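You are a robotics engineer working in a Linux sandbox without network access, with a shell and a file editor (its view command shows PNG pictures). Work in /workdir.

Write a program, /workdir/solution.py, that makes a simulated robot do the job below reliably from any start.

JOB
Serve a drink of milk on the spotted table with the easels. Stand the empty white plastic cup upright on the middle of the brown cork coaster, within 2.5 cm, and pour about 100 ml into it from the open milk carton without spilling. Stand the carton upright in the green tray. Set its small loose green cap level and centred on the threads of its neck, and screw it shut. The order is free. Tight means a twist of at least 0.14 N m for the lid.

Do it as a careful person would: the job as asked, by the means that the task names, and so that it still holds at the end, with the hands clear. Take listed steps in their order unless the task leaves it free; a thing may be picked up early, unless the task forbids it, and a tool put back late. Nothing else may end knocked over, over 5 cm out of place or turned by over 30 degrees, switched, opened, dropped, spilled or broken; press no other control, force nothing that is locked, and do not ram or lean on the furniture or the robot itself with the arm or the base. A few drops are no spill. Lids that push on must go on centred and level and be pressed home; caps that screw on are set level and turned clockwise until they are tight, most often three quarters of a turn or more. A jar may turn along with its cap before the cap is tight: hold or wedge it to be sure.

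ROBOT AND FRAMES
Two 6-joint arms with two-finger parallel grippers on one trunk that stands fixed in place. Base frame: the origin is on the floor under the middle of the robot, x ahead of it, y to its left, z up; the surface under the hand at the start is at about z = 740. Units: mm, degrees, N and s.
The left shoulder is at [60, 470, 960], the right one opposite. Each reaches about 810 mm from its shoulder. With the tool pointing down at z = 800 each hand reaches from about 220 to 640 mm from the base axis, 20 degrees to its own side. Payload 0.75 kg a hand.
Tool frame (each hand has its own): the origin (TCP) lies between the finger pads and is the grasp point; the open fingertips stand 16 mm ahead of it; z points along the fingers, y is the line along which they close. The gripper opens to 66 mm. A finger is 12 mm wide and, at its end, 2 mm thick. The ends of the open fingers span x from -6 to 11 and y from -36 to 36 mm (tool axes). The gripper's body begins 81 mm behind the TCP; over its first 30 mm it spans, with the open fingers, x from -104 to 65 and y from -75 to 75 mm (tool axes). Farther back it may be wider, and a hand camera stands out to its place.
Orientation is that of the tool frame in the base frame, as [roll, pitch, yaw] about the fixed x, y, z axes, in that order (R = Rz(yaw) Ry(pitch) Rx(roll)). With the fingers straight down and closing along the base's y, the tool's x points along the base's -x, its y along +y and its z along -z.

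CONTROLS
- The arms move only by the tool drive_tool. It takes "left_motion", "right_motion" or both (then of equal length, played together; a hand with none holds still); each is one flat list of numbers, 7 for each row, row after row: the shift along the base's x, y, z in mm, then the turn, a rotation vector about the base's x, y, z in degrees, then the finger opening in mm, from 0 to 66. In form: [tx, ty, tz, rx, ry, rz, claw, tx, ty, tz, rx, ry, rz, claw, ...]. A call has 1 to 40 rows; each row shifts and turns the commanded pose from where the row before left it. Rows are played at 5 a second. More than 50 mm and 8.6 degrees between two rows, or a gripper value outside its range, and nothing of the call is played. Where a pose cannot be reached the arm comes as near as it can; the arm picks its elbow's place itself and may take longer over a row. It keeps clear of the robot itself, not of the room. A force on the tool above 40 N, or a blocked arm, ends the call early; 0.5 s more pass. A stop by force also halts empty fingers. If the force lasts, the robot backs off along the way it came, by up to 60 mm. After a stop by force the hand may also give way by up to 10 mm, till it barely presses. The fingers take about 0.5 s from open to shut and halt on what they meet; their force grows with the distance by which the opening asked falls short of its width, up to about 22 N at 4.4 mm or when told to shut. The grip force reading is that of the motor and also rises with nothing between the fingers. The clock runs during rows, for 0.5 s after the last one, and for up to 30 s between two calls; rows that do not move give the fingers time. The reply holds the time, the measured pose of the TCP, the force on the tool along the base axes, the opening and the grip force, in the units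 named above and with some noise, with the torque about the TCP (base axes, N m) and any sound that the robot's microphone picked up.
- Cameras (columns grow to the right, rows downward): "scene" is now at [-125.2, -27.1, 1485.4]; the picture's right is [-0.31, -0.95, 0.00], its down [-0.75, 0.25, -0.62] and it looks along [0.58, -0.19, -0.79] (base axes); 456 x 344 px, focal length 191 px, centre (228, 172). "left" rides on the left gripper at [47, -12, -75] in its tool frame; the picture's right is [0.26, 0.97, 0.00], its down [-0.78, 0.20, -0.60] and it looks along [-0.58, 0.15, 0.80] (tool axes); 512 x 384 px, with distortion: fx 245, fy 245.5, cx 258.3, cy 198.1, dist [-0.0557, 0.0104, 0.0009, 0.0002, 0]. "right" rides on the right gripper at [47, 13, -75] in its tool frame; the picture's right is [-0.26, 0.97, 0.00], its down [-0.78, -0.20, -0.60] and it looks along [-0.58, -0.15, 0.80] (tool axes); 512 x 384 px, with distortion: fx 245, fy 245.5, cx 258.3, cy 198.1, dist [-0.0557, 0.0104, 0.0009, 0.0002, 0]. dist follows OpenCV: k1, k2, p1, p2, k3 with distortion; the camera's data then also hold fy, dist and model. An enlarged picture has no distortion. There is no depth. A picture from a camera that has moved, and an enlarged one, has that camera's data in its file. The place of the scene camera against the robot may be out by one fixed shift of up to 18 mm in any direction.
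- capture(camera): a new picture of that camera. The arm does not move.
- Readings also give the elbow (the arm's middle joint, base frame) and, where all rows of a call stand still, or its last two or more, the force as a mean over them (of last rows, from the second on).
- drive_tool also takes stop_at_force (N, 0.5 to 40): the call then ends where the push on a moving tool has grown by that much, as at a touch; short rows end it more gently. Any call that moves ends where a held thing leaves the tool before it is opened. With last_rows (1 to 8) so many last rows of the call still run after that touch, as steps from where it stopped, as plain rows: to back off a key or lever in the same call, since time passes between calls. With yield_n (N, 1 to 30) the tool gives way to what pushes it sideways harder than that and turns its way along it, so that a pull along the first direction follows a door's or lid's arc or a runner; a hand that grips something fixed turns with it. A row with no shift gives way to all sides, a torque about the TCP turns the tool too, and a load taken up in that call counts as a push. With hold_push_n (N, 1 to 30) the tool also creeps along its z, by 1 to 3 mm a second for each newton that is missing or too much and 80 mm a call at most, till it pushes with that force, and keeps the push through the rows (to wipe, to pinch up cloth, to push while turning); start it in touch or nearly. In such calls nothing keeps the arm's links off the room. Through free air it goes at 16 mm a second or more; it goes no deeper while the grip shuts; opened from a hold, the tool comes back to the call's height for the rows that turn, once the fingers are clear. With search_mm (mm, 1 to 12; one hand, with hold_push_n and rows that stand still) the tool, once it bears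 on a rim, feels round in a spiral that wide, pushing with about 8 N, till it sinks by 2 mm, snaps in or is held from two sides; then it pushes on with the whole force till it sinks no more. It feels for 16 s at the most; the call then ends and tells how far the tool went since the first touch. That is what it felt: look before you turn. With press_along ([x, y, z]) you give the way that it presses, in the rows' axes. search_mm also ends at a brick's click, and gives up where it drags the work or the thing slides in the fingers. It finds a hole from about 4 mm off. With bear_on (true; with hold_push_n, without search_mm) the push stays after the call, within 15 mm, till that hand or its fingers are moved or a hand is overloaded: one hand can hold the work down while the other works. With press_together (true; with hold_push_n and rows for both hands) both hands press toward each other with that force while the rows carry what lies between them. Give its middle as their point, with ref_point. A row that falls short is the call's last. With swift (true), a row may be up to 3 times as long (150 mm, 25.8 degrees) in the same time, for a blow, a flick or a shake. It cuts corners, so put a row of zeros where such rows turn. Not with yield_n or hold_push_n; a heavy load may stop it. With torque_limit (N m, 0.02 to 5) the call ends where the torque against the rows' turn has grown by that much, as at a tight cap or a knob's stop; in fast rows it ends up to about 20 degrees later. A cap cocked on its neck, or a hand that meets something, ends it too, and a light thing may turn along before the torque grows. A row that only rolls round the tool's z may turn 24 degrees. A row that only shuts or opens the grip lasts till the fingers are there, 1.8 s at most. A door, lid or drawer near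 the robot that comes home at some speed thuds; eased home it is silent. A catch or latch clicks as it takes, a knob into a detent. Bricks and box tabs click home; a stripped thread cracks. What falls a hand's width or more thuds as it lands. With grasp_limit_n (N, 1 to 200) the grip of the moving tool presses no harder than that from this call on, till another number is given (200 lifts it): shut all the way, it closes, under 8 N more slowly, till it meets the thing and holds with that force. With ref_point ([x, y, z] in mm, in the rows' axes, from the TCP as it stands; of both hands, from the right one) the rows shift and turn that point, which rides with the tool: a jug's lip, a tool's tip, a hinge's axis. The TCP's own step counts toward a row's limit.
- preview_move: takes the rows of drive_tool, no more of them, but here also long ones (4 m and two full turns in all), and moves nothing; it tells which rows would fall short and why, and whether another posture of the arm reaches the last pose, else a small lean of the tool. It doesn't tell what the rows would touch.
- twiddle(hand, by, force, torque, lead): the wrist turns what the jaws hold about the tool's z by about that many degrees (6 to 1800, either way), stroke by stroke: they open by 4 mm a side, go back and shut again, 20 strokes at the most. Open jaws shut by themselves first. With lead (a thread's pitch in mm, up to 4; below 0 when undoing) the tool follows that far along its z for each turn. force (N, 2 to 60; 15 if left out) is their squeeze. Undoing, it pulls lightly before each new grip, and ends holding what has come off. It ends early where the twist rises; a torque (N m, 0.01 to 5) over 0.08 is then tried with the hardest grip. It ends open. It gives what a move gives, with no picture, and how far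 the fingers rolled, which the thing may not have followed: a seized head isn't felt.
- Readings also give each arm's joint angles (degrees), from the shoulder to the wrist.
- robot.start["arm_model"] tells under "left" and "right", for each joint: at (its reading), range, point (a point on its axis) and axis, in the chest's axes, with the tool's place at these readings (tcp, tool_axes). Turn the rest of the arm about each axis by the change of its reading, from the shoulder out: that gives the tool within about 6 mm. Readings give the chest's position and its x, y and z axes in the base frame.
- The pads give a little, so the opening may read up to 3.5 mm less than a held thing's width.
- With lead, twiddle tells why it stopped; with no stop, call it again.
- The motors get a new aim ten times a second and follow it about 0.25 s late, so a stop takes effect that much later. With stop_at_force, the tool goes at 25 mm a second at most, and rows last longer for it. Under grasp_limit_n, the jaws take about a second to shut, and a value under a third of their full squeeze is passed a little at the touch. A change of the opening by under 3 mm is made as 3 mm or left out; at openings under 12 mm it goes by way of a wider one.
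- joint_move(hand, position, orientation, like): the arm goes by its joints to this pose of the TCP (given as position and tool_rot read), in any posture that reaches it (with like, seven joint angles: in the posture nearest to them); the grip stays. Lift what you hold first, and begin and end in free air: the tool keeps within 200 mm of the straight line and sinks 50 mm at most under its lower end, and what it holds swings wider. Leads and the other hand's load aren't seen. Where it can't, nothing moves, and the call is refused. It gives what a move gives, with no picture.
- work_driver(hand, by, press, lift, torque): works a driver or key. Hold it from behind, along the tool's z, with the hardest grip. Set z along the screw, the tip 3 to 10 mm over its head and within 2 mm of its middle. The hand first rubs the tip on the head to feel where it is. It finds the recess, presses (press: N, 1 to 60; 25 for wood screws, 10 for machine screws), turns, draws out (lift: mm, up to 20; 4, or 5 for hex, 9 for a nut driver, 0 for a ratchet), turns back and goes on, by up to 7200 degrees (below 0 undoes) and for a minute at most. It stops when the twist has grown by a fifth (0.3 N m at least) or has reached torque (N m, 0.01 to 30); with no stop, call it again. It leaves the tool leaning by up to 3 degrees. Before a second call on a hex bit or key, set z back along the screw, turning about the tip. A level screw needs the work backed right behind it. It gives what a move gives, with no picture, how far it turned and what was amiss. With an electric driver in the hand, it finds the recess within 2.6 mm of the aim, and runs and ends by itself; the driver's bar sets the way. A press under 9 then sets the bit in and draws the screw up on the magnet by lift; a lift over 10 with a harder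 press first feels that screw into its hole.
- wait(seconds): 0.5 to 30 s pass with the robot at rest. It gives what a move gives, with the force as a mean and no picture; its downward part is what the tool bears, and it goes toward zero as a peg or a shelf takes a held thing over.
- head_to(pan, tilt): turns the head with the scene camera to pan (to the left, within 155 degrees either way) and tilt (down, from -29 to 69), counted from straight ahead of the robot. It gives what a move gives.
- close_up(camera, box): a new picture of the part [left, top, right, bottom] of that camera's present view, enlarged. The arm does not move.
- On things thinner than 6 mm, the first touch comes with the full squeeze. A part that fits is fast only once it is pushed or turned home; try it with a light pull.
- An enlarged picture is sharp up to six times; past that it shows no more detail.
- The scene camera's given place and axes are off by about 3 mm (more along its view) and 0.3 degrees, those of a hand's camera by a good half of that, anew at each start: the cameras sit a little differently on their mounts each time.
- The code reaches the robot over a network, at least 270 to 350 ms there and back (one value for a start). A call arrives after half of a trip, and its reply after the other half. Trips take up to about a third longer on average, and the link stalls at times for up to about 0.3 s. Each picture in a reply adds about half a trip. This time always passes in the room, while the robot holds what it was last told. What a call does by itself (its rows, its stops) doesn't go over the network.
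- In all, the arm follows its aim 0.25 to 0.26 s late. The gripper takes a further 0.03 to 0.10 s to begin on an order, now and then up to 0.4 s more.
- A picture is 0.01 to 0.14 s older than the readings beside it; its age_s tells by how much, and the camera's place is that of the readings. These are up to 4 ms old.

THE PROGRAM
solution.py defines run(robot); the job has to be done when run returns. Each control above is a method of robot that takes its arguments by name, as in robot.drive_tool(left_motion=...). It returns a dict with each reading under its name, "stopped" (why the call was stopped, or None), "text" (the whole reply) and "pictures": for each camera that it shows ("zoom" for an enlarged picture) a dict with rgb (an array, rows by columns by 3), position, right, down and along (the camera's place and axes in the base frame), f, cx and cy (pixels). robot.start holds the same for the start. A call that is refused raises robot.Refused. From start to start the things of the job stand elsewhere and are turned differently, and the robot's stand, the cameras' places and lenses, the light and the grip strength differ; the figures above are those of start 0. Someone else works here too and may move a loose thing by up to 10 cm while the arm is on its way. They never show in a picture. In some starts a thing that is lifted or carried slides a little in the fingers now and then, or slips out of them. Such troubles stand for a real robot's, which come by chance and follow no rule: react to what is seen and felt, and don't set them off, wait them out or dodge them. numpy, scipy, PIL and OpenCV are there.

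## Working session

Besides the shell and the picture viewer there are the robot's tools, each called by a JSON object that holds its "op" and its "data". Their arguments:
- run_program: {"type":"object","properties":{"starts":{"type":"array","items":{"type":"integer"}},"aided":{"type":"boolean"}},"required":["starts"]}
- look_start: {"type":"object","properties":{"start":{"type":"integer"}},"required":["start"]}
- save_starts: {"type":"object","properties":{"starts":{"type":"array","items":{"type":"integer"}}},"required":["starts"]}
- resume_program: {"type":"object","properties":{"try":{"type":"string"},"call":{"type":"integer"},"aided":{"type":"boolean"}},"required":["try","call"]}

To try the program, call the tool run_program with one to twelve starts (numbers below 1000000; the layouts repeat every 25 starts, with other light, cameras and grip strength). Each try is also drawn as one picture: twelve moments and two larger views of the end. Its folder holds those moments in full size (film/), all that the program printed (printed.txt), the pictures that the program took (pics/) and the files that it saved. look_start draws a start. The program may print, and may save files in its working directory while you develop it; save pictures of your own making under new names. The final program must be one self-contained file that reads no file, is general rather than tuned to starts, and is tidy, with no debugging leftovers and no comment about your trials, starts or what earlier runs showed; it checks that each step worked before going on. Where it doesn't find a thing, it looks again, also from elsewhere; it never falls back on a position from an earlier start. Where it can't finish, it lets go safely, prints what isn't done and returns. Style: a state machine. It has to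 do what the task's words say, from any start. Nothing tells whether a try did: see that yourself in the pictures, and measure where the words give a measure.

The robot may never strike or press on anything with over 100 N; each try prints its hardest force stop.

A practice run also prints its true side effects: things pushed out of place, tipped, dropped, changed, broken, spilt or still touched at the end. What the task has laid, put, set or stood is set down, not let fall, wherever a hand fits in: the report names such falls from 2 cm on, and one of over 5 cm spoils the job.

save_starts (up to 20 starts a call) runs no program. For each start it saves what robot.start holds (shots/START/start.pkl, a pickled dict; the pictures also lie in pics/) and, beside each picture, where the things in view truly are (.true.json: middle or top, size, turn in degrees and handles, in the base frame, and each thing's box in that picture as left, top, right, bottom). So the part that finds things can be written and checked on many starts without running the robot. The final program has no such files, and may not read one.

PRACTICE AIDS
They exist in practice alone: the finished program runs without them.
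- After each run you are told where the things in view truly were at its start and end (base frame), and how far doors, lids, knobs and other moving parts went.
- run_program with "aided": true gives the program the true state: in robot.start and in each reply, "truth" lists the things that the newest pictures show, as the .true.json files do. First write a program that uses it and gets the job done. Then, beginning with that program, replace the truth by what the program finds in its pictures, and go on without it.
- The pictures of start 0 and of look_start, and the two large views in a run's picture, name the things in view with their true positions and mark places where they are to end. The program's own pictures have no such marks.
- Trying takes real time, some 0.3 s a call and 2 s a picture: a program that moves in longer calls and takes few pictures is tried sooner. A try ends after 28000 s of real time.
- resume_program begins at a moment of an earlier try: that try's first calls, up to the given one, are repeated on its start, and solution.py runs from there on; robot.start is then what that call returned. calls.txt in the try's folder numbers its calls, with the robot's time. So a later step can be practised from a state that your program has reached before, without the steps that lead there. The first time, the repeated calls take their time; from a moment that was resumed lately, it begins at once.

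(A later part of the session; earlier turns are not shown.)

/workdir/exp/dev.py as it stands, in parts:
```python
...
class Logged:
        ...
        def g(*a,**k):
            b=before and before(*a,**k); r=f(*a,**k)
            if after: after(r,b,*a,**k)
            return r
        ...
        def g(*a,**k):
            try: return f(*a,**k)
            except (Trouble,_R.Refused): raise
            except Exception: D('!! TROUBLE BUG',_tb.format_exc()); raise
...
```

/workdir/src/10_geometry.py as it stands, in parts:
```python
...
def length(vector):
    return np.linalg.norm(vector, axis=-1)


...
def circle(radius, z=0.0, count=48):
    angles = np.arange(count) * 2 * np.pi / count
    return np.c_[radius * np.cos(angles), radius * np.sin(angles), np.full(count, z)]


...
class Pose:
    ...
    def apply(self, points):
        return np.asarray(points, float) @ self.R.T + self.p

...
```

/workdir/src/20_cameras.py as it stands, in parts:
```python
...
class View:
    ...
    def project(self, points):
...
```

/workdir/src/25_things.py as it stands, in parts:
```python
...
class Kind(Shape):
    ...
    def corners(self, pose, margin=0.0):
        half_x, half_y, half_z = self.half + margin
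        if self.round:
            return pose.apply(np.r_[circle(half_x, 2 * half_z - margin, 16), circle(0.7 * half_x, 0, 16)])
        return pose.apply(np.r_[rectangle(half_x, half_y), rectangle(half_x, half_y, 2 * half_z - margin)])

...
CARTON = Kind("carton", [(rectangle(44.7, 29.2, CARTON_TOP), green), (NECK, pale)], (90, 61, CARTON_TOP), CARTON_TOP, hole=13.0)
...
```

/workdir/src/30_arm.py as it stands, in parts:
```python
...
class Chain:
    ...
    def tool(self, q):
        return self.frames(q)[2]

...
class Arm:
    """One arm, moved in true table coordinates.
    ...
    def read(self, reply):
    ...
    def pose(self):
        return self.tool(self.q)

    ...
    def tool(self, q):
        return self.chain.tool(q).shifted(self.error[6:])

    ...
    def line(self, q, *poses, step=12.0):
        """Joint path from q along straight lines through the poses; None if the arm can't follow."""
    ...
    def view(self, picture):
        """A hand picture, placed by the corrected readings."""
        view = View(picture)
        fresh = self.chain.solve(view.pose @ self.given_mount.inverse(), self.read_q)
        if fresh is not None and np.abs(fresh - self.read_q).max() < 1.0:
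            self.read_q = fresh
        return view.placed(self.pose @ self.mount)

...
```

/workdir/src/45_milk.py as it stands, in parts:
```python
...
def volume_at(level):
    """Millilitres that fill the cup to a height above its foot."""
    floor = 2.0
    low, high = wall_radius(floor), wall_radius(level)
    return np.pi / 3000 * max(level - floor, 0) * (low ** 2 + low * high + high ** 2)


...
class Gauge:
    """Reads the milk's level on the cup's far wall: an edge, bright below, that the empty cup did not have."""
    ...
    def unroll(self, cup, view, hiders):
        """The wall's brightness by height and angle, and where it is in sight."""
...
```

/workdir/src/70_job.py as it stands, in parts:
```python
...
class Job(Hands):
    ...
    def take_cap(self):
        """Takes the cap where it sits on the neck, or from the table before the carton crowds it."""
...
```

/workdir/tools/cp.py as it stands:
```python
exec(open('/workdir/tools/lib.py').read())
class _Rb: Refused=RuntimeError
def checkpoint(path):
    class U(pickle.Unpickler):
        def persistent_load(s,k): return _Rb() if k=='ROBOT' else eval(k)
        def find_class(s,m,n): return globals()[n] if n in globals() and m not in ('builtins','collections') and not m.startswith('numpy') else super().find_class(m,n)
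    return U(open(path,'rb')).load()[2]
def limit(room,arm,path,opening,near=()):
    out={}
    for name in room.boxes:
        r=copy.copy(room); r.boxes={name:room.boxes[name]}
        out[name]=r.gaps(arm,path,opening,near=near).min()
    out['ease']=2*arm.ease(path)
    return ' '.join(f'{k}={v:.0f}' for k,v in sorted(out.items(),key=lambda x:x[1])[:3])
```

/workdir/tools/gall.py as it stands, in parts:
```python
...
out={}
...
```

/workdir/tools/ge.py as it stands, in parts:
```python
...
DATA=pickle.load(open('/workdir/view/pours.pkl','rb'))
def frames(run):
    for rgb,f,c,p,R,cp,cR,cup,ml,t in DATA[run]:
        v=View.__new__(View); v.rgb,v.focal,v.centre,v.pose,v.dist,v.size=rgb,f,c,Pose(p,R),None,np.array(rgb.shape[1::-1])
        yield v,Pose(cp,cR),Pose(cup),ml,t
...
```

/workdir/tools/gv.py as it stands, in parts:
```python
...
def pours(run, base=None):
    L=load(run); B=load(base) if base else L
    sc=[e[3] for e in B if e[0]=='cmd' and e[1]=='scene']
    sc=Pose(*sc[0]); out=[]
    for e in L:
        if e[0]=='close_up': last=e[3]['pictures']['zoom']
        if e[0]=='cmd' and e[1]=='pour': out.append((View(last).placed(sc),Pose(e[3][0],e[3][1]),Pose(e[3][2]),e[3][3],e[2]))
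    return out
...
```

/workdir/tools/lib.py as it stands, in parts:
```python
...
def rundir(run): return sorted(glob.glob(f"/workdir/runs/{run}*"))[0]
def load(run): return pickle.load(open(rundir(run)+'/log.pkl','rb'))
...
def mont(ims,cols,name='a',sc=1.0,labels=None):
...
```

```bash
cd /workdir; grep -E "TILT|  pour|refit|LEARN|ALIGN" runs/044_start1/debug.txt | cut -c1-150 | sed -n 1,90p | awk '{printf "%s | ", $0; if (NR%3==0) print ""}'; echo; cat tools/pv.py; python tools/pv.py 044_start1
```

```text
[24 70]   LEARN [0.5 1.6 2.3] [ 1.3  0.7 -0. ] | [61 139]   refit 0.89 [ 2.5  3.9 -2.4] | [61 139]   LEARN [ 0. -0. -4.] [-0.  0. -0.] | 
[61 139]   ALIGN [-0.3  4.3  0. ] | [63 147]   LEARN [-2.5  0.9  0. ] [ 0.  -0.1  0. ] | [64 147]   refit 0.76 [ -1.5   0.6 -12.4] | 
[64 147]   LEARN [  0.   -0.  -12.8] [-0.  0. -0.] | [105 226]   refit 0.87 [-1.2  0.1 -2.2] | [105 226]   LEARN [-0.   0.  -2.7] [ 0.  0. -0.] | 
[108 234]   refit 0.72 [-1.4 -0.6 -5.7] | [108 234]   LEARN [ 0.   0.  -5.9] [0. 0. 0.] | [109 234]   pour Pour(merit=np.float64(14.397645376209645), bonus=np.float64(5.03398479759926), heading=250, side=-90, ready=array([ 69.3,  49.2,  84. | 
[112 238]   refit 0.71 [-1.  -1.   0.2] | [112 238]   TILT 66.0 65.0 ml 0.0 | [115 242]   refit 0.57 [-0.3 -1.4  0.5] | 
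[115 242]   TILT 77.0 77.8 ml 0.0 | [118 245]   refit 0.60 [-0.8 -1.6  0.5] | [118 245]   TILT 77.9 78.0 ml 0.0 | 
[121 248]   refit 0.60 [-0.7 -1.4  0.5] | [121 248]   TILT 78.8 79.1 ml 0.0 | [123 251]   LEARN [-0.8 -0.1  0.1] [-0.  -0.5 -0. ] | 
[124 251]   refit 0.61 [-1.2 -0.6  0.5] | [124 251]   TILT 79.7 80.0 ml 0.0 | [127 254]   refit 0.62 [-1.3 -0.9  0.7] | 
[127 254]   TILT 80.6 80.5 ml 0.0 | [130 257]   refit 0.59 [-1.4 -0.4  0.9] | [130 257]   TILT 81.5 81.3 ml 0.0 | 
[133 260]   refit 0.62 [-1.6 -0.1  0.9] | [133 260]   TILT 82.4 82.4 ml 0.0 | [136 264]   refit 0.63 [-1.3  0.1  1. ] | 
[136 264]   TILT 83.3 83.3 ml 0.0 | [139 266]   refit 0.60 [-1.1  0.2  1. ] | [139 266]   TILT 84.2 83.9 ml 0.0 | 
[142 270]   refit 0.58 [-1.9  0.3  0.8] | [142 270]   TILT 85.1 85.5 ml 0.0 | [145 273]   refit 0.60 [-1.7  0.4  0.9] | 
[145 273]   TILT 86.0 86.1 ml 0.0 | [148 276]   refit 0.59 [-1.6  0.5  1.2] | [148 276]   TILT 86.9 86.7 ml 0.0 | 
[151 279]   refit 0.61 [-1.9  0.9  1. ] | [151 279]   TILT 87.8 87.6 ml 18.4 | [154 282]   refit 0.56 [-1.5  1.2  1. ] | 
[154 282]   TILT 88.6 88.7 ml 19.3 | [157 285]   refit 0.57 [-1.4  1.5  1.3] | [157 285]   TILT 89.7 89.7 ml 0.0 | 
[160 288]   refit 0.53 [-1.5  1.8  1.2] | [160 288]   TILT 90.7 90.8 ml 0.0 | [163 291]   refit 0.53 [-1.8  1.8  1.4] | 
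[163 291]   TILT 91.8 91.7 ml 0.0 | [166 294]   refit 0.49 [-0.2  0.5  0.5] | [166 294]   TILT 92.9 92.6 ml 0.0 | 
[169 297]   refit 0.31 [-1.4 -1.5 -0. ] | [169 297]   TILT 93.9 93.9 ml 0.0 | [172 301]   refit 0.30 [-1.3 -1.1  0.1] | 
[172 301]   TILT 94.9 94.4 ml 0.0 | [175 304]   refit 0.22 [ 0.4 -0.4 -0.4] | [175 304]   TILT 95.6 95.4 ml 0.0 | 
[178 307]   refit 0.22 [-0.1 -0.5  0.3] | [178 307]   TILT 96.2 96.1 ml 0.0 | [181 310]   refit 0.28 [0.7 0.7 1.5] | 
[181 310]   TILT 96.7 96.8 ml 0.0 | [184 314]   refit 0.61 [-1.6 -0.4  0.7] | [184 314]   TILT 82.7 83.0 ml 0.0 | 
[188 321]   refit 0.61 [-1.5 -0.1  1. ] | [188 321]   TILT 82.7 82.7 ml 0.0 | [205 356]   LEARN [ 0.5 -1.1 -2.3] [-0. -0. -0.] | 
[347 570]   LEARN [-0.4 -0.   1.8] [ 0.  0. -0.] | 
exec(open('/workdir/tools/lib.py').read())
# pv.py run... : frames of the pours
ims=[];lab=[]; N=6
for run in sys.argv[1:]:
    L=load(run); k=[]
    for e in L:
        if e[0]=='close_up': last=e[3]['pictures']['zoom']
        if e[0]=='cmd' and e[1]=='pour': k.append((last['rgb'],e[3][3],Pose(e[3][0],e[3][1]).tilt))
    first=next((i for i,x in enumerate(k) if x[1]>0),len(k)-1)
    k=k[max(first-1,0):]
    for i in [*np.linspace(0,max(len(k)-4,0),N-1).astype(int),-1]: ims.append(k[i][0][70:,110:345]); lab.append(f'{run[9:]} {k[i][2]:.0f}d {k[i][1]:.0f}ml')
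mont(ims,N,labels=lab)
```

View /workdir/view/a.png

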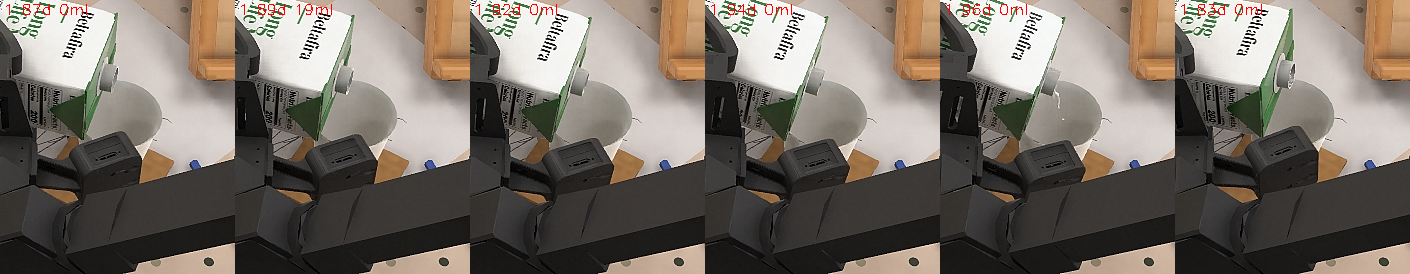

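```bash
cd /workdir; cat tools/gall.py; echo ------; cat tools/gv.py; echo -----; cat tools/ge.py
```

```text
import sys; sys.path.insert(0,'/workdir/tools')
exec(open('/workdir/tools/gv.py').read().split("if __name__")[0])
import os
out={}
for d in sorted(glob.glob('/workdir/runs/0*')):
    run=os.path.basename(d)
    if run<sys.argv[1] or not os.path.exists(d+'/log.pkl'): continue
    try: L=load(run)
    except Exception as e: print(run,e); continue
    if not any(e[0]=='cmd' and e[1]=='pour' for e in L): continue
    base=run
    if not any(e[0]=='cmd' and e[1]=='scene' for e in L):
        c=[os.path.basename(x) for x in sorted(glob.glob('/workdir/runs/*_'+run.split('_')[1])) if os.path.basename(x)<run and os.path.exists(x+'/log.pkl')]
        c=[x for x in c if x>'017' and any(e[0]=='cmd' and e[1]=='scene' for e in load(x))]
        if not c: print('no base',run); continue
        base=c[-1]
    try: P=pours(run,base)
    except Exception as e: print(run,e); continue
    out[run]=[(v.rgb,v.focal,v.centre,v.pose.p,v.pose.R,c.p,c.R,cup.p,ml,t) for v,c,cup,ml,t in P]
    print(run,base,len(P))
old=pickle.load(open('/workdir/view/pours.pkl','rb')) if os.path.exists('/workdir/view/pours.pkl') else {}
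pickle.dump({**old,**out},open('/workdir/view/pours.pkl','wb'))
------
exec(open('/workdir/tools/lib.py').read())
def pours(run, base=None):
    L=load(run); B=load(base) if base else L
    sc=[e[3] for e in B if e[0]=='cmd' and e[1]=='scene']
    sc=Pose(*sc[0]); out=[]
    for e in L:
        if e[0]=='close_up': last=e[3]['pictures']['zoom']
        if e[0]=='cmd' and e[1]=='pour': out.append((View(last).placed(sc),Pose(e[3][0],e[3][1]),Pose(e[3][2]),e[3][3],e[2]))
    return out
if __name__=='__main__':
    P=pours(sys.argv[1],sys.argv[2]); idx=[int(x) for x in sys.argv[3:]]
    ims=[];un=[]
    g=Gauge(P[0][2],P[0][0],[CARTON.corners(P[0][1],3)])
    for i in idx:
        v,c,cup,ml,t=P[i]; im=v.rgb.copy()
        w=v.project(far_wall(cup,v.pose.p,np.array([76,55,35,15.])))
        for p in w.reshape(-1,2)[::2]: cv2.circle(im,tuple(p.astype(int)),0,(255,0,0))
        ims.append(im[90:300,130:340]); l,s=g.unroll(cup,v,[CARTON.corners(c,3)])
        un.append(cv2.resize(np.hstack([(l-4.5)*250,128+(l-g.empty)*600*(s&g.seen)]),(210,210)))
    mont(ims+un,len(idx),sc=1.3)
-----
exec(open('/workdir/tools/lib.py').read())
DATA=pickle.load(open('/workdir/view/pours.pkl','rb'))
def frames(run):
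    for rgb,f,c,p,R,cp,cR,cup,ml,t in DATA[run]:
        v=View.__new__(View); v.rgb,v.focal,v.centre,v.pose,v.dist,v.size=rgb,f,c,Pose(p,R),None,np.array(rgb.shape[1::-1])
        yield v,Pose(cp,cR),Pose(cup),ml,t
if __name__=='__main__':
    rows=[];lab=[]
    for run in DATA:
        if run[:3] in('023','024'): continue
        F=list(frames(run)); g=Gauge(F[0][2],F[0][0],[CARTON.corners(F[0][1],3)])
        cols=[]
        for v,c,cup,ml,t in F:
            l,s=g.unroll(cup,v,[CARTON.corners(c,3)])
            s&=l>np.log(80)
            m=np.ma.median(np.ma.masked_array(l,~s),1).filled(0)
            cols.append(m)
        M=np.array(cols).T; ref=np.median(M[M>0])
        im=np.clip(128+(M-ref)*330,0,255); im=cv2.resize(im,None,fx=8,fy=1.6,interpolation=cv2.INTER_NEAREST)
        im=np.repeat(im[...,None],3,2)
        for i,f in enumerate(F):
            if f[3]>0:
                h=np.interp(f[3],[volume_at(x) for x in range(2,80)],range(2,80)); cv2.circle(im,(i*8+4,int((76-h)*2*1.6)),1,(255,0,0),-1)
        rows.append(im);lab.append(run)
    mont(rows,4,labels=lab)
```

```bash
cd /workdir; python tools/gall.py 040 | tr '\n' ';'; cat > /tmp/gs.py <<'E'
exec(open('/workdir/tools/ge.py').read().split("if __name__")[0])
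for run in DATA:
    if run<'029': continue
    F=list(frames(run)); g=Gauge(F[0][2],F[0][0],[CARTON.corners(F[0][1],3)]); out=[]
    for v,c,cup,ml,t in F[1:]:
        light,seen=g.unroll(cup,v,[CARTON.corners(c,3)])
        rise = light[6:] - light[:-6] - np.maximum(g.empty[6:] - g.empty[:-6], 0) * (g.seen[6:] & g.seen[:-6])
        rise = np.ma.masked_array(rise, ~(seen[6:] & seen[:-6]))
        edge = np.where(rise.count(1) >= 10, np.ma.median(rise, 1).filled(0), 0); row=np.argmax(edge)
        if edge[row]>0.04:
            gain=np.ma.median(np.ma.masked_array(light-g.empty,~(seen&g.seen))[row+6:row+12])
            out.append(f'{volume_at(g.HEIGHTS[row+3]):.0f}({edge[row]*100:.0f},{float(gain)*100:.0f},n{rise.count(1)[row]})')
    print(run,' '.join(out[:5]),'..',' '.join(out[5:][-2:]))
E
python /tmp/gs.py 2>/dev/null
```

```text
041_start13 041_start13 29;041_start17 041_start17 32;041_start18 041_start18 33;041_start19 041_start19 29;041_start21 041_start21 30;041_start22 041_start22 35;043_start14 043_start14 34;043_start24 043_start24 28;044_start0 044_start0 31;044_start1 044_start1 26;044_start2 044_start2 31;044_start24 044_start24 28;044_start3 044_start3 34;044_start4 044_start4 28;044_start5 044_start5 35;044_start7 044_start7 35;029_start1  .. 
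029_start12 31(10,-10,n27) 37(11,-5,n35) 42(12,1,n39) 57(18,-4,n41) 57(18,-3,n41) .. 97(13,7,n41) 95(13,6,n41)
029_start15 45(7,-8,n23) 42(6,1,n17) 45(9,3,n23) 59(16,2,n39) 59(9,15,n39) .. 94(14,19,n41) 95(13,16,n41)
029_start2 8(19,22,n41) 35(20,20,n41) 49(24,22,n41) 55(24,25,n41) 66(18,20,n41) .. 99(12,11,n41) 99(13,8,n41)
029_start3 28(6,-5,n17) 37(11,3,n33) 38(13,11,n33) 47(19,18,n41) 60(18,11,n41) .. 101(11,14,n41) 99(11,15,n41)
029_start8 25(14,-5,n27) 40(24,4,n41) 46(18,1,n41) 53(22,8,n41) 59(19,9,n41) .. 97(13,6,n41) 95(14,5,n41)
033_start1 24(8,5,n25) 18(19,15,n13) 18(12,29,n13) 171(7,21,n41) .. 
033_start10  .. 
033_start15 40(5,3,n11) 40(9,-3,n11) 48(8,11,n27) 61(9,25,n41) 88(18,19,n41) .. 99(15,18,n41) 99(15,16,n41)
033_start5 12(19,13,n41) 32(14,11,n41) 45(11,16,n41) 57(21,15,n41) 60(10,27,n41) .. 97(12,11,n41) 95(11,10,n41)
033_start7 22(20,13,n35) 40(24,11,n41) 54(24,17,n41) 70(21,15,n41) 83(22,13,n41) .. 97(12,8,n41) 97(12,5,n41)
034_start1 24(5,-4,n25) 54(32,11,n41) 72(10,19,n41) 95(24,1,n41) 114(16,12,n41) .. 123(11,5,n40) 126(10,1,n41)
041_start13 12(16,19,n29) 34(13,14,n41) 49(20,21,n41) 66(19,20,n41) 81(18,20,n41) .. 94(11,10,n41) 94(11,9,n41)
041_start17 13(8,14,n14) 34(7,-23,n41) 95(13,6,n41) 106(20,5,n41) 106(20,1,n41) .. 106(19,-3,n41)
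041_start18 10(11,16,n37) 28(16,13,n41) 46(21,21,n41) 59(22,25,n41) 72(21,22,n41) .. 91(9,16,n41) 91(10,12,n41)
041_start19 37(10,-9,n27) 43(8,4,n27) 52(10,15,n26) 83(17,-1,n34) 94(12,-9,n41) .. 99(17,4,n39) 99(17,1,n34)
041_start21 8(10,7,n11) 29(18,15,n41) 39(25,18,n41) 59(24,23,n41) 75(20,20,n41) .. 89(11,15,n41) 89(11,16,n41)
041_start22 36(5,0,n15) 63(8,-0,n41) 84(6,-4,n41) 89(15,11,n41) 88(16,13,n35) .. 102(18,12,n41) 103(24,6,n41)
043_start14 16(10,3,n25) 23(15,-8,n35) 43(18,3,n41) 55(20,9,n41) 69(21,9,n41) .. 94(15,3,n41) 94(15,4,n41)
043_start24 18(10,-21,n22) 27(5,-30,n41) 55(7,-6,n41) 85(8,-5,n41) 94(16,15,n41) .. 91(11,17,n41) 93(11,3,n41)
044_start0 9(13,13,n37) 22(29,15,n41) 40(24,18,n41) 61(15,15,n41) 74(20,16,n41) .. 94(13,-0,n41) 93(13,5,n41)
044_start1 75(5,35,n40) 57(6,35,n39) 32(7,43,n32) 38(5,34,n41) 32(7,33,n34) .. 39(4,31,n39) 30(6,31,n33)
044_start2 8(19,26,n39) 25(27,25,n39) 40(27,29,n41) 58(31,26,n41) 70(27,29,n41) .. 98(10,13,n41) 98(10,13,n41)
044_start24 11(7,3,n10) 15(17,-18,n11) 55(5,-22,n41) 63(7,-9,n41) 98(15,9,n41) .. 97(13,3,n41) 98(13,-16,n41)
044_start3 44(14,11,n37) 53(13,16,n41) 69(19,21,n41) 76(16,19,n41) 81(15,22,n41) .. 97(12,15,n41) 98(12,13,n41)
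044_start4 24(9,11,n18) 26(6,-9,n20) 42(6,-9,n41) 61(9,0,n41) 80(10,-7,n41) .. 103(13,9,n41) 105(14,5,n41)
044_start5 12(21,12,n41) 26(18,15,n41) 40(23,18,n41) 58(15,15,n41) 68(13,20,n41) .. 95(11,13,n41) 97(11,11,n41)
044_start7 7(9,7,n11) 30(15,4,n41) 42(18,15,n41) 55(21,23,n41) 69(15,24,n41) .. 95(12,19,n40) 94(12,21,n39)
```

```bash
cd /workdir; python tools/gv.py 044_start1 044_start1 0 1 8 13 14 16 23 25
```

```text
(no output)
```

View /workdir/view/a.png

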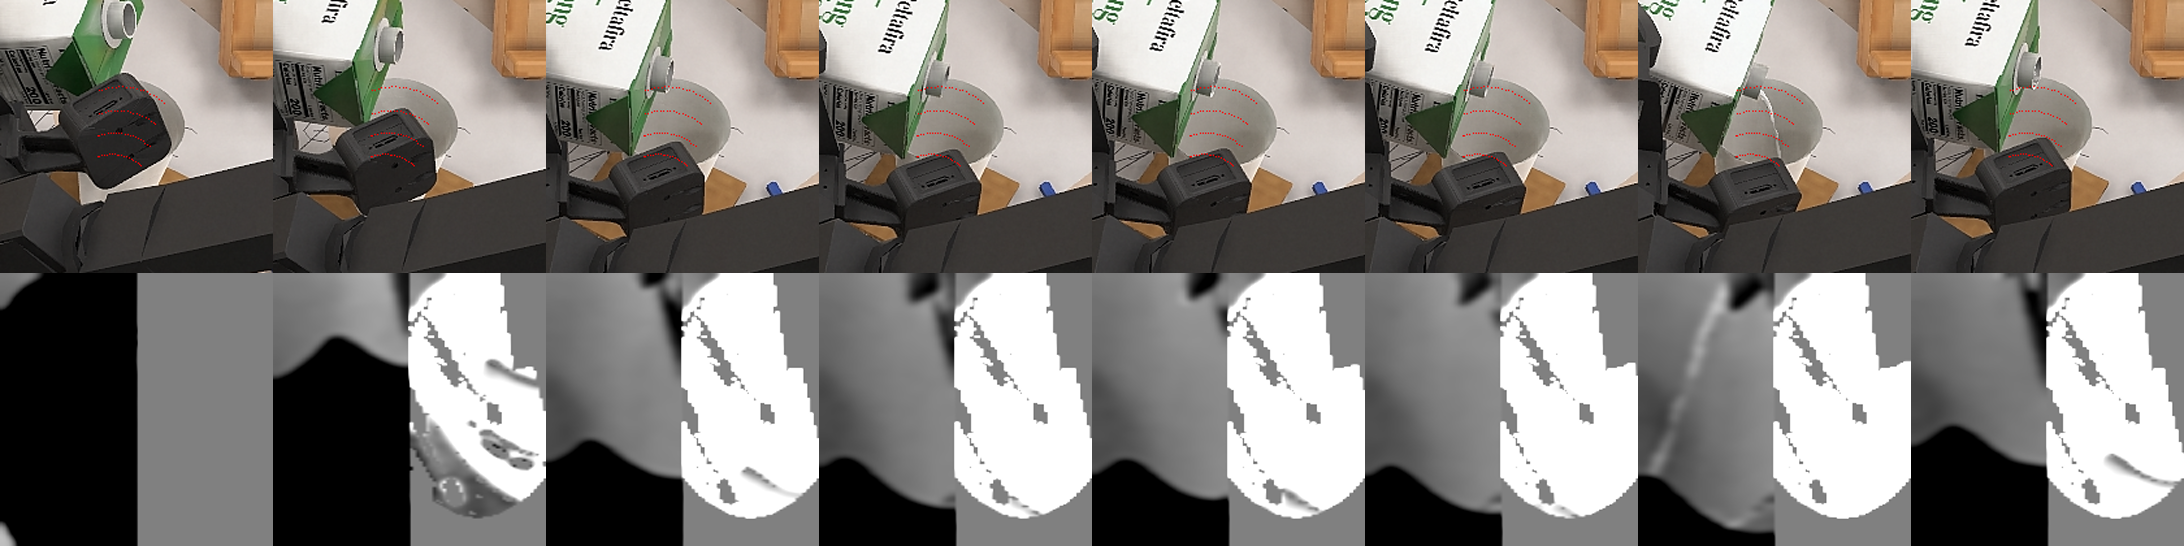

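```bash
cd /workdir; cat > /tmp/gs.py <<'E'
exec(open('/workdir/tools/ge.py').read().split("if __name__")[0])
old=Gauge.unroll
def new(self, cup, view, hiders):
    light,seen=old(self,cup,view,hiders)
    lit=light>np.log(K*np.percentile(view.rgb,90)+8)
    return light, seen&ndimage.binary_erosion(lit,np.ones((5,3)),border_value=1)
for run in DATA:
    if run<'029': continue
    F=list(frames(run)); R=[]
    for K in (0,0.33,0.42):
        Gauge.unroll=new if K else old
        g=Gauge(F[0][2],F[0][0],[CARTON.corners(F[0][1],3)])
        R.append([round(g.read(cup,v,[CARTON.corners(c,3)])) for v,c,cup,ml,t in F[1:]])
    R=np.array(R); ch=np.abs(R-R[0]).max(0)>2
    l,s=old(g,F[-3][2],F[-3][0],[CARTON.corners(F[-3][1],3)])
    print(run,'p90',np.percentile(F[-3][0].rgb,90),'wall',np.round(np.exp(np.percentile(l[s],[5,25,75]))-8),'changed',R[:,ch].T.tolist())
E
python /tmp/gs.py 2>/dev/null; awk '/== take_cup/{f=1} /== take_carton/{f=0} f' runs/044_start24/debug.txt | cut -c1-190
```

```text
029_start1 p90 195.0 wall [112. 121. 153.] changed []
029_start12 p90 183.0 wall [108. 132. 167.] changed [[57, 57, 63], [57, 59, 60]]
029_start15 p90 202.0 wall [118. 138. 176.] changed []
029_start2 p90 121.0 wall [ 87. 100. 118.] changed [[66, 66, 63]]
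029_start3 p90 195.0 wall [126. 148. 175.] changed [[37, 37, 40]]
029_start8 p90 203.0 wall [131. 154. 185.] changed []
033_start1 p90 205.0 wall [106. 162. 180.] changed [[18, 55, 58]]
033_start10 p90 168.0 wall [ 92. 105. 146.] changed []
033_start15 p90 201.0 wall [125. 147. 185.] changed [[48, 48, 59]]
033_start5 p90 171.0 wall [108. 131. 155.] changed []
033_start7 p90 209.0 wall [136. 158. 178.] changed []
034_start1 p90 218.0 wall [128. 155. 188.] changed [[0, 36, 39], [72, 75, 76]]
041_start13 p90 173.0 wall [124. 141. 159.] changed []
041_start17 p90 180.0 wall [ 55.  79. 138.] changed [[0, 17, 0], [0, 33, 0], [0, 52, 49], [0, 69, 70]]
041_start18 p90 156.0 wall [106. 123. 146.] changed []
041_start19 p90 177.0 wall [ 58.  89. 132.] changed [[37, 37, 0], [43, 36, 54], [52, 60, 61], [94, 95, 97]]
041_start21 p90 185.0 wall [123. 145. 158.] changed []
041_start22 p90 189.0 wall [ 64.  83. 139.] changed [[0, 38, 36], [0, 0, 86], [0, 0, 89], [101, 101, 98], [103, 99, 109]]
043_start14 p90 197.0 wall [ 71. 119. 163.] changed []
043_start24 p90 183.0 wall [ 52.  97. 141.] changed [[18, 14, 0], [0, 24, 0], [0, 49, 34], [0, 60, 57], [85, 85, 81]]
044_start0 p90 191.0 wall [133. 156. 182.] changed []
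044_start1 p90 211.0 wall [102. 126. 144.] changed [[32, 0, 0], [23, 0, 0], [22, 0, 0], [19, 0, 0]]
044_start2 p90 123.0 wall [ 87. 102. 119.] changed []
044_start24 p90 181.0 wall [ 52.  72. 128.] changed [[11, 0, 0], [15, 0, 0], [0, 20, 0], [0, 53, 0], [0, 69, 70], [97, 95, 106]]
044_start3 p90 211.0 wall [108. 127. 169.] changed []
044_start4 p90 181.0 wall [ 59.  87. 131.] changed [[0, 27, 44], [0, 44, 36], [61, 64, 55], [80, 76, 74], [105, 105, 99]]
044_start5 p90 178.0 wall [111. 132. 154.] changed [[0, 0, 3]]
044_start7 p90 210.0 wall [127. 145. 179.] changed [[7, 7, 0]]
[45 94] == take_cup cpu 22
[45 94]   pick right RIM_GRASPS[2] yaw -58 merit 25 [ 39.9  46.6  71.6 -27.9  74.5 -72.8]
[48 107]   sight right True [ 0.1 -3.1  0.  -0.3  0.1 -0.1]
[49 107]   fit CUP confirm sh 0.92 d [ 0.   0.   0.   0.  -0.  -1.6] mid [ 460.5 -237.4  781.5] 0 0 true ([469.0, -243.0, 782.0], -14.0, 0)
[51 111]   sight right True [ 0.6 -1.8  0.6 -0.  -0.2  0. ]
[51 111]   fit CUP aim sh 0.65 d [-0.5  0.3  0.  -0.   0.  -0. ] mid [ 460.  -237.2  781.5] -58 0 true ([469.0, -243.0, 782.0], -14.0, 0)
[52 115]   go r [ 479.6 -202.4  837.5] gap [0.8 1.7 0.7 0.1 0.  0.2] calls 1 open 32.0 F [-4.1 -5.1 -1.4]
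[53 115]   sight right True [ 0.5 -1.4  0.6 -0.1 -0.2  0. ]
[53 115]   fit CUP aim sh 0.62 d [ 0.  -0.3  0.  -0.   0.  -0. ] mid [ 460.  -237.4  781.5] -58 0 true ([469.0, -243.0, 782.0], -14.0, 0)
[54 119]   go r [ 485.2 -218.4  807. ] gap [-0.3 -1.3 -0.4  0.1 -0.1  0.1] calls 1 open 32.0 F [-11.9 -10.9   0.2]
[55 119]    TRUTH MOVED plastic cup [469.0, -243.0, 782.0] -> [472.0, -240.0, 783.0] -18.0 4
[55 122]   grip r (0, 14) 7.2 18.0 moved [0.6 0.9 1.9]
[55 122] == set_cup cpu 24
[56 122]   fit COASTER confirm sh 0.98 d [ 0.1  0.1  0.  -0.  -0.   0. ] mid [ 310.6 -194.1  742. ] -2 0 true ([320.0, -200.0, 742.0], 178.0, 0)
[56 122]   carry merit 17  [array([ 486.1, -216.1,  881.3]), array([ 430.9, -127.2,  881.3]), array([ 336.7, -172.8,  881.3])] q [ 39.9  46.8  70.9 -27.6  75.  -72.9] burden 11.6
[57 126]   go r [ 486.1 -216.1  881.3] gap [ 0.7 -0.3  2.7  0.2 -0.6 -0.4] calls 1 open 6.0 F [-9.5 -8.3 -4.7]
[58 126]   fit CUP g sh 0.62 d [ 2.   4.7  0.9 -0.7 -0.5  0. ] mid [ 461.3 -233.6  852.5] -58 1 true ([474.0, -243.0, 851.0], -15.0, 8)
[58 126]   LEARN [-4.   4.1  1. ] [-0.1  0.9  0. ]
[58 126]   LOAD cup slide 1.4  tilt 1 [ 461.3 -233.6  852.5] ([474.0, -243.0, 851.0], -15.0, 8)
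[59 132]   go r [ 336.7 -172.8  881.3] gap [ 0.3  0.5  3.1  0.2 -0.  -0. ] calls 1 open 5.6 F [ 0.9  0.9 -3.8]
[60 132]   fit CUP g sh 0.62 d [-0.4 -0.4 -0.1  0.1 -0.2  0. ] mid [ 312.1 -191.4  851.6] -58 1 true ([326.0, -203.0, 849.0], -13.0, 12)
[60 132]   LOAD cup slide 1.4  tilt 1 [ 312.6 -190.9  851.7] ([326.0, -203.0, 849.0], -13.0, 12)
[60 132]   in_sight coaster 0.84
[61 132]   fit COASTER confirm sh 0.98 d [-0.1  0.4  0.  -0.  -0.   0. ] mid [ 310.5 -193.7  742. ] -2 0 true ([320.0, -200.0, 742.0], 178.0, 0)
[62 136]   go r [ 335.3 -178.4  821.4] gap [-0.1  0.5 -0.2 -0.   0.2  0. ] calls 1 open 5.6 F [ 3.6  7.9 -0.6]
[63 139]   go r [ 335.3 -178.4  811.9] gap [-2.4 -1.6 -5.7 -0.6  0.6 -0.3] calls 1 open 5.6 F [-4.6 -5.2  9.4]
[64 140]   relax [ 0.3  0.   0.1  0.  -0.   0.2]
[64 140]   set [3.6 2.2 4.9] ([327.0, -207.0, 789.0], -12.0, 10)
[64 140] == let_go cpu 25
[65 142]   relax [0.1 0.  0.1 0.  0.  0. ]
[66 142]    TRUTH MOVED plastic cup [328.0, -207.0, 789.0] -> [318.0, -209.0, 786.0] -63.0 0
[66 144]   grip r (32,) 31.6 0.1 moved [-0.   0.2  0.2]
[67 147]   go r [ 328.7 -151.8  869.3] gap [ 0.4  0.7  2.6  0.4 -0.3 -0.4] calls 1 open 31.6 F [ 6.6 12.3 -1.2]
[67 147] == survey cpu 25
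[69 153]   fit CARTON confirm sh 0.93 d [-0.  0.  0.  0. -0. -0.] mid [298.1  73.5 845.8] 75 0 true ([308.0, 66.0, 845.0], -105.0, 0)
[70 153]   fit CUP confirm sh 0.24 d [-3.  -1.3 -0.   0.  -0.  -0.3] mid [ 311.2 -193.3  785.5] -58 0 true ([318.0, -209.0, 786.0], -63.0, 0)
[72 153]   search cup (array([ 310.8, -204.5,  740. ]), np.float64(0.66))
[73 153]   fit CUP confirm sh 0.81 d [-1.9  1.   0.  -0.   0.   1.6] mid [ 308.9 -203.5  785.5] 2 0 true ([318.0, -209.0, 786.0], -63.0, 0)
[73 153]   in_sight tray 0.52
[74 153]   fit TRAY confirm sh 0.71 d [-0.1  0.  -0.   0.   0.   0. ] mid [279.   96.5 752.5] 0 0 true ([290.0, 90.0, 752.0], -90.0, 0)
[74 153]   in_sight coaster 0.74
[75 153]   fit COASTER confirm sh 1.00 d [-1.6  3.4  0.  -0.  -0.  -0.4] mid [ 308.9 -190.3  742. ] -3 0 true ([318.0, -197.0, 742.0], 177.0, 0)
[76 153]   fit CAP confirm sh 1.00 d [-0.   0.  -0.   0.  -0.  -0.2] mid [240.2 226.7 745.5] 0 0 true ([250.0, 220.0, 745.0], 180.0, 0)
```

```bash
cd /workdir; for d in runs/043* runs/044*; do echo $d $(grep -o "RIM_GRASPS\[.\] yaw [-0-9]*" $d/debug.txt) $(grep -m1 -A0 "grip . (0, 14)" $d/debug.txt | cut -c10-40); grep -E "LOAD cup|  set .*" $d/debug.txt | grep -E "LOAD cup|, 7[89][0-9].0\]" | cut -c1-130; done; grep "TRUTH MOVED" runs/044_start24/debug.txt | cut -c1-140; grep -B12 -A3 "tray has been" runs/044_start24/debug.txt | cut -c1-180
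```

```text
runs/043_start14 RIM_GRASPS[0] yaw 121 grip r (0, 14) 5.1 13.0 moved
[58 120]   LOAD cup slide 0.4  tilt 1 [383.9 -90.4 803.5] ([368.0, -88.0, 803.0], 138.0, 2)
[60 125]   LOAD cup slide 0.4  tilt 1 [ 324.5 -223.7  804.3] ([310.0, -221.0, 803.0], 137.0, 2)
[64 132]   set [1.  1.  1.1] ([312.0, -219.0, 786.0], 138.0, 1)
runs/043_start24 RIM_GRASPS[2] yaw -60 RIM_GRASPS[4] yaw -97 grip r (0, 14) 8.0 18.8 moved
[58 128]   LOAD cup slide 2.0  tilt 1 [ 462.8 -237.7  850.2] ([475.0, -249.0, 848.0], -2.0, 10)
[60 133]   LOAD cup slide 2.0  tilt 1 [ 311.7 -195.3  851.7] ([324.0, -207.0, 849.0], -2.0, 11)
[64 142]   set [2.9 2.  4.3] ([325.0, -208.0, 789.0], 0.0, 11)
[89 186]   LOAD cup slide -1.3  tilt 1 [ 319.1 -197.8  804.9] ([329.0, -204.0, 804.0], 28.0, 1)
[91 188]   LOAD cup slide -1.3  tilt 1 [ 301.7 -197.7  804.9] ([311.0, -204.0, 805.0], 28.0, 1)
[95 196]   set [-0.6 -1.1  0.7] ([315.0, -207.0, 786.0], 27.0, 1)
runs/044_start0 RIM_GRASPS[0] yaw 4 grip r (0, 14) 4.6 13.8 moved
[57 121]   LOAD cup slide 0.3  tilt 2 [ 540.  -239.2  799.8] ([535.0, -239.0, 800.0], 16.0, 4)
[59 127]   LOAD cup slide -0.3  tilt 4 [ 251.6 -222.7  804.3] ([245.0, -221.0, 804.0], 16.0, 4)
[64 136]   set [0.3 1.3 0.7] ([247.0, -222.0, 786.0], 17.0, 1)
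runs/044_start1 RIM_GRASPS[0] yaw 97 grip r (0, 14) 2.9 14.3 moved
[24 70]   LOAD cup slide -1.6  tilt 1 [507.  -49.4 803.5] ([509.0, -61.0, 803.0], -13.0, 3)
[26 75]   LOAD cup slide -1.6  tilt 2 [ 399.7 -128.5  807.5] ([401.0, -140.0, 806.0], -13.0, 3)
[30 82]   set [1.2 1.9 2.3] ([401.0, -140.0, 787.0], -13.0, 3)
runs/044_start2 RIM_GRASPS[0] yaw 137 grip r (0, 14) 5.4 12.7 moved
[59 124]   LOAD cup slide -1.7  tilt 1 [ 400.5 -178.4  804.5] ([405.0, -167.0, 804.0], -29.0, 2)
[61 128]   LOAD cup slide -1.7  tilt 1 [ 252.9 -195.   804.1] ([258.0, -185.0, 803.0], -29.0, 3)
[65 135]   set [ 0.3 -0.2  1.3] ([261.0, -183.0, 786.0], -27.0, 2)
runs/044_start24 RIM_GRASPS[2] yaw -58 grip r (0, 14) 7.2 18.0 moved
[58 126]   LOAD cup slide 1.4  tilt 1 [ 461.3 -233.6  852.5] ([474.0, -243.0, 851.0], -15.0, 8)
[60 132]   LOAD cup slide 1.4  tilt 1 [ 312.6 -190.9  851.7] ([326.0, -203.0, 849.0], -13.0, 12)
[64 140]   set [3.6 2.2 4.9] ([327.0, -207.0, 789.0], -12.0, 10)
runs/044_start3 RIM_GRASPS[0] yaw 98 grip r (0, 14) 5.2 14.9 moved
[55 113]   LOAD cup slide -1.2  tilt 1 [ 514.3 -107.2  801.8] ([517.0, -117.0, 801.0], 114.0, 1)
[57 118]   LOAD cup slide -1.2  tilt 1 [ 400.2 -230.8  804.7] ([402.0, -240.0, 804.0], 114.0, 2)
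[61 124]   set [ 0.7 -0.7  0.9] ([404.0, -238.0, 786.0], 114.0, 1)
runs/044_start4 RIM_GRASPS[4] yaw -77 grip r (0, 14) 2.6 14.1 moved
[55 118]   LOAD cup slide 2.0  tilt 1 [ 515.7 -122.9  800.7] ([524.0, -126.0, 800.0], -40.0, 1)
[57 123]   LOAD cup slide 2.9  tilt 1 [ 406.4 -102.1  805.5] ([414.0, -106.0, 806.0], 0.0, 2)
[61 131]   set [ 1.  -0.   1.2] ([416.0, -109.0, 788.0], -1.0, 2)
runs/044_start5 RIM_GRASPS[4] yaw -20 grip r (0, 14) 3.8 14.3 moved
[57 124]   LOAD cup slide -2.6  tilt 3 [ 479.5 -178.6  802.7] ([478.0, -190.0, 802.0], -52.0, 5)
[59 128]   LOAD cup slide -2.6  tilt 3 [ 255.  -232.1  807.1] ([253.0, -242.0, 807.0], -12.0, 5)
[63 136]   set [0.1 0.5 0.3] ([252.0, -240.0, 786.0], -12.0, 2)
runs/044_start7 RIM_GRASPS[4] yaw -60 grip r (0, 14) 4.8 15.9 moved
[56 124]   LOAD cup slide -1.8  tilt 1 [ 433.1 -197.   805. ] ([436.0, -205.0, 804.0], 98.0, 1)
[58 128]   LOAD cup slide -1.8  tilt 1 [ 310.4 -241.6  805.4] ([313.0, -251.0, 805.0], 98.0, 1)
[62 135]   set [-0.4 -0.2  0.7] ([316.0, -250.0, 786.0], 97.0, 1)
[38 81]    TRUTH MOVED long life milk carton [305.0, 56.0, 848.0] -> [308.0, 66.0, 845.0] -105.0 0
[55 119]    TRUTH MOVED plastic cup [469.0, -243.0, 782.0] -> [472.0, -240.0, 783.0] -18.0 4
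[66 142]    TRUTH MOVED plastic cup [328.0, -207.0, 789.0] -> [318.0, -209.0, 786.0] -63.0 0
[100 214]    TRUTH MOVED long life milk carton [309.0, 65.0, 848.0] -> [312.0, 75.0, 845.0] -105.0 0
[245 464]   fit CARTON_BODY loadsta sh 0.36 d [-0.9 -0.1  0.2 -0.1  0.2 -0.5] mid [ 309.4 -310.   928.2] 6 65 true ([315.0, -314.0, 929.0], -175.0, 65)
[246 464]   fit CARTON g sh 0.97 d [-1.6  1.2 -1.  -0.1 -0.  -0.5] mid [ 308.6 -308.8  927.1] 5 65 true ([315.0, -314.0, 929.0], -175.0, 65)
[246 464]   LOAD carton slide -0.1  tilt 65 [ 309.4 -310.   928.2] ([315.0, -314.0, 929.0], -175.0, 65)
[247 474]   go r [258.3  71.3 944.9] gap [ 2.8 -0.4 -0.6  0.   0.8 -0.9] calls 1 open 60.3 F [-4.5 -9.5 -4.9]
[248 474]   fit CARTON_BODY loadsta sh 0.29 d [-1.1 -2.5 -0.  -0.7  0.2 -0. ] mid [257.4  78.2 950.3] 76 1 true ([267.0, 77.0, 948.0], -105.0, 1)
[248 474]   LEARN [-1.4  0.4  0.1] [-0.  -0.7  0. ]
[249 474]   fit CARTON g sh 0.92 d [-1.2  4.9 -1.3 -0.2  0.1 -0.2] mid [256.3  83.5 949. ] 76 1 true ([267.0, 77.0, 948.0], -105.0, 1)
[249 474]   ALIGN [-1.3  5.4 -0.1]
[249 474]   LOAD carton slide -0.2  tilt 1 [256.   83.7 950.2] ([267.0, 77.0, 948.0], -105.0, 1)
[249 474]   in_sight tray 0.27
[251 474]   search tray (array([291.9,  93.6, 740. ]), np.float64(0.23))
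[252 474]   fit TRAY confirm sh 0.35 d [ 0.   0.3  0.  -0.   0.   0.3] mid [291.9  93.8 752.5] 0 0 true ([290.0, 88.0, 752.0], -90.0, 0)
[252 474] !! TROUBLE the tray has been moved
[252 474] == recover cpu 63
[254 481] == survey cpu 63
[254 481]   in_sight cup 0.39
```

```bash
cd /workdir; python tools/gv.py 044_start24 044_start24 0 19 20 21 22 23 24 27; cat tools/cupfit.py | head -50
```

```text
exec(open('/workdir/tools/lib.py').read())
import os
def collect():
    data=[]
    for d in sorted(glob.glob('/workdir/runs/0[34]*')):
        if not os.path.exists(d+'/log.pkl') or d.split('/')[-1]<'038': continue
        L=pickle.load(open(d+'/log.pkl','rb')); pic=None; truth=None; last=-1; off=None
        for e in L:
            if e[0]=='start': continue
            if e[0]!='cmd':
                for c,p in e[3].get('pictures',{}).items(): pic=p
                for t in e[3].get('truth',[]):
                    if t['name']=='plastic cup': truth=t
            elif e[1]=='fit' and e[2]=='CUP':
                n,c,p,R,rp,rR,views,sh,_=e[3]
                if c=='aim': off=Pose(rp,rR).apply(41.5*UP)-truth['centre']
                if c not in('aim','confirm') and n!=last:
                    last=n; data.append((d[-11:],n,Pose(p,R),View(pic).placed(Pose(*views[0])),truth,off))
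    return data
data=collect(); print(data[0][4]); pickle.dump([(a,n,(p.p,p.R),v.__dict__,t,o) for a,n,p,v,t,o in data][:0],open('/tmp/cupdata.pkl','wb'))
def shape(parts,z): return Shape(*[(c-z*UP,None) for c in parts])
rim=circle(CUP_RADIUS,CUP_HEIGHT); body=np.r_[rim,circle(CUP_FOOT)]
V={'old':(shape([rim,body],0),0,(4,4,4,4,4,0)),'top':(shape([rim,body],75),75,(4,4,4,3,3,0)),'floor':(shape([rim,body,circle(21.5,2)],75),75,(4,4,4,4,4,0)),'fl20':(shape([rim,body,circle(20.5,3)],75),75,(4,4,4,4,4,0))}
ims=[]
for name,n,pose,view,t,off in data:
    s=f'{name} {n:3d} true tilt {t.get("tilt"):2d} |'
    for k,(sh,z,doubt) in V.items():
        f,share=sh.refit(pose@Pose(z*UP),view,doubt); f=f@Pose(-z*UP); e=f.apply(41.5*UP)-off-t['centre']
        s+=f' {k} {share:.2f} t{f.tilt:2.0f} e{length(e[:2]):4.1f} {e[2]:+.1f} |'
    print(s)
```

View /workdir/view/a.png

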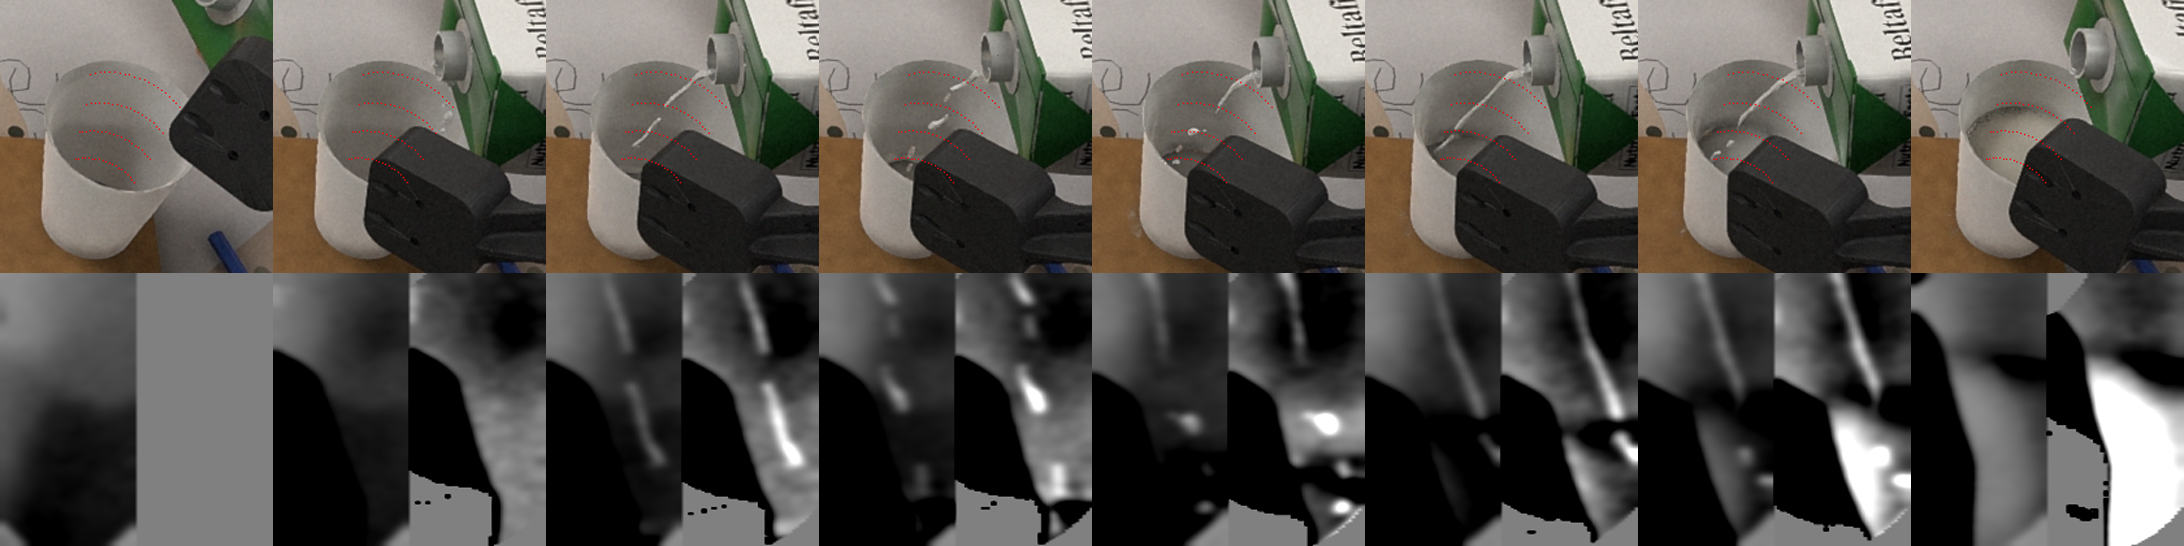

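```bash
cd /workdir; cat > /tmp/hv.py <<'E'
exec(open('/workdir/tools/gv.py').read().split("if __name__")[0])
exec(open('/workdir/tools/cp.py').read().split('\n',1)[1])
ims=[]
for run,i in (('044_start24',23),('044_start1',14),('044_start4',22),('044_start7',26)):
    P=pours(run); v,c,cup,ml,t=P[i]
    job=checkpoint(sorted(glob.glob(rundir(run)+'/cp_*take_cap.pkl'))[0]); tool=c@job.right.load.hold
    im=v.rgb.copy()
    for b in Arm.BODY:
        p=tool.apply(b[:3]); r=b[3]*v.focal[0]/length(p-v.pose.p)
        cv2.circle(im,tuple(v.project(p).astype(int)),int(r),(255,0,0) if b[0]>30 else (0,0,255))
    m=tool@job.right.mount; cv2.circle(im,tuple(v.project(m.p).astype(int)),3,(255,255,0),-1)
    for k,col in enumerate(((255,0,0),(0,255,0),(0,200,255))): cv2.line(im,tuple(v.project(m.p).astype(int)),tuple(v.project(m.p+20*m.R[:,k]).astype(int)),col)
    ims.append(im)
print(job.right.mount.p,job.right.mount.R)
mont(ims,2,sc=1.5)
E
python /tmp/hv.py
```

```text
[ 48.19  12.65 -76.68] [[-0.26 -0.78 -0.58]
 [ 0.97 -0.2  -0.15]
 [ 0.   -0.6   0.8 ]]
```

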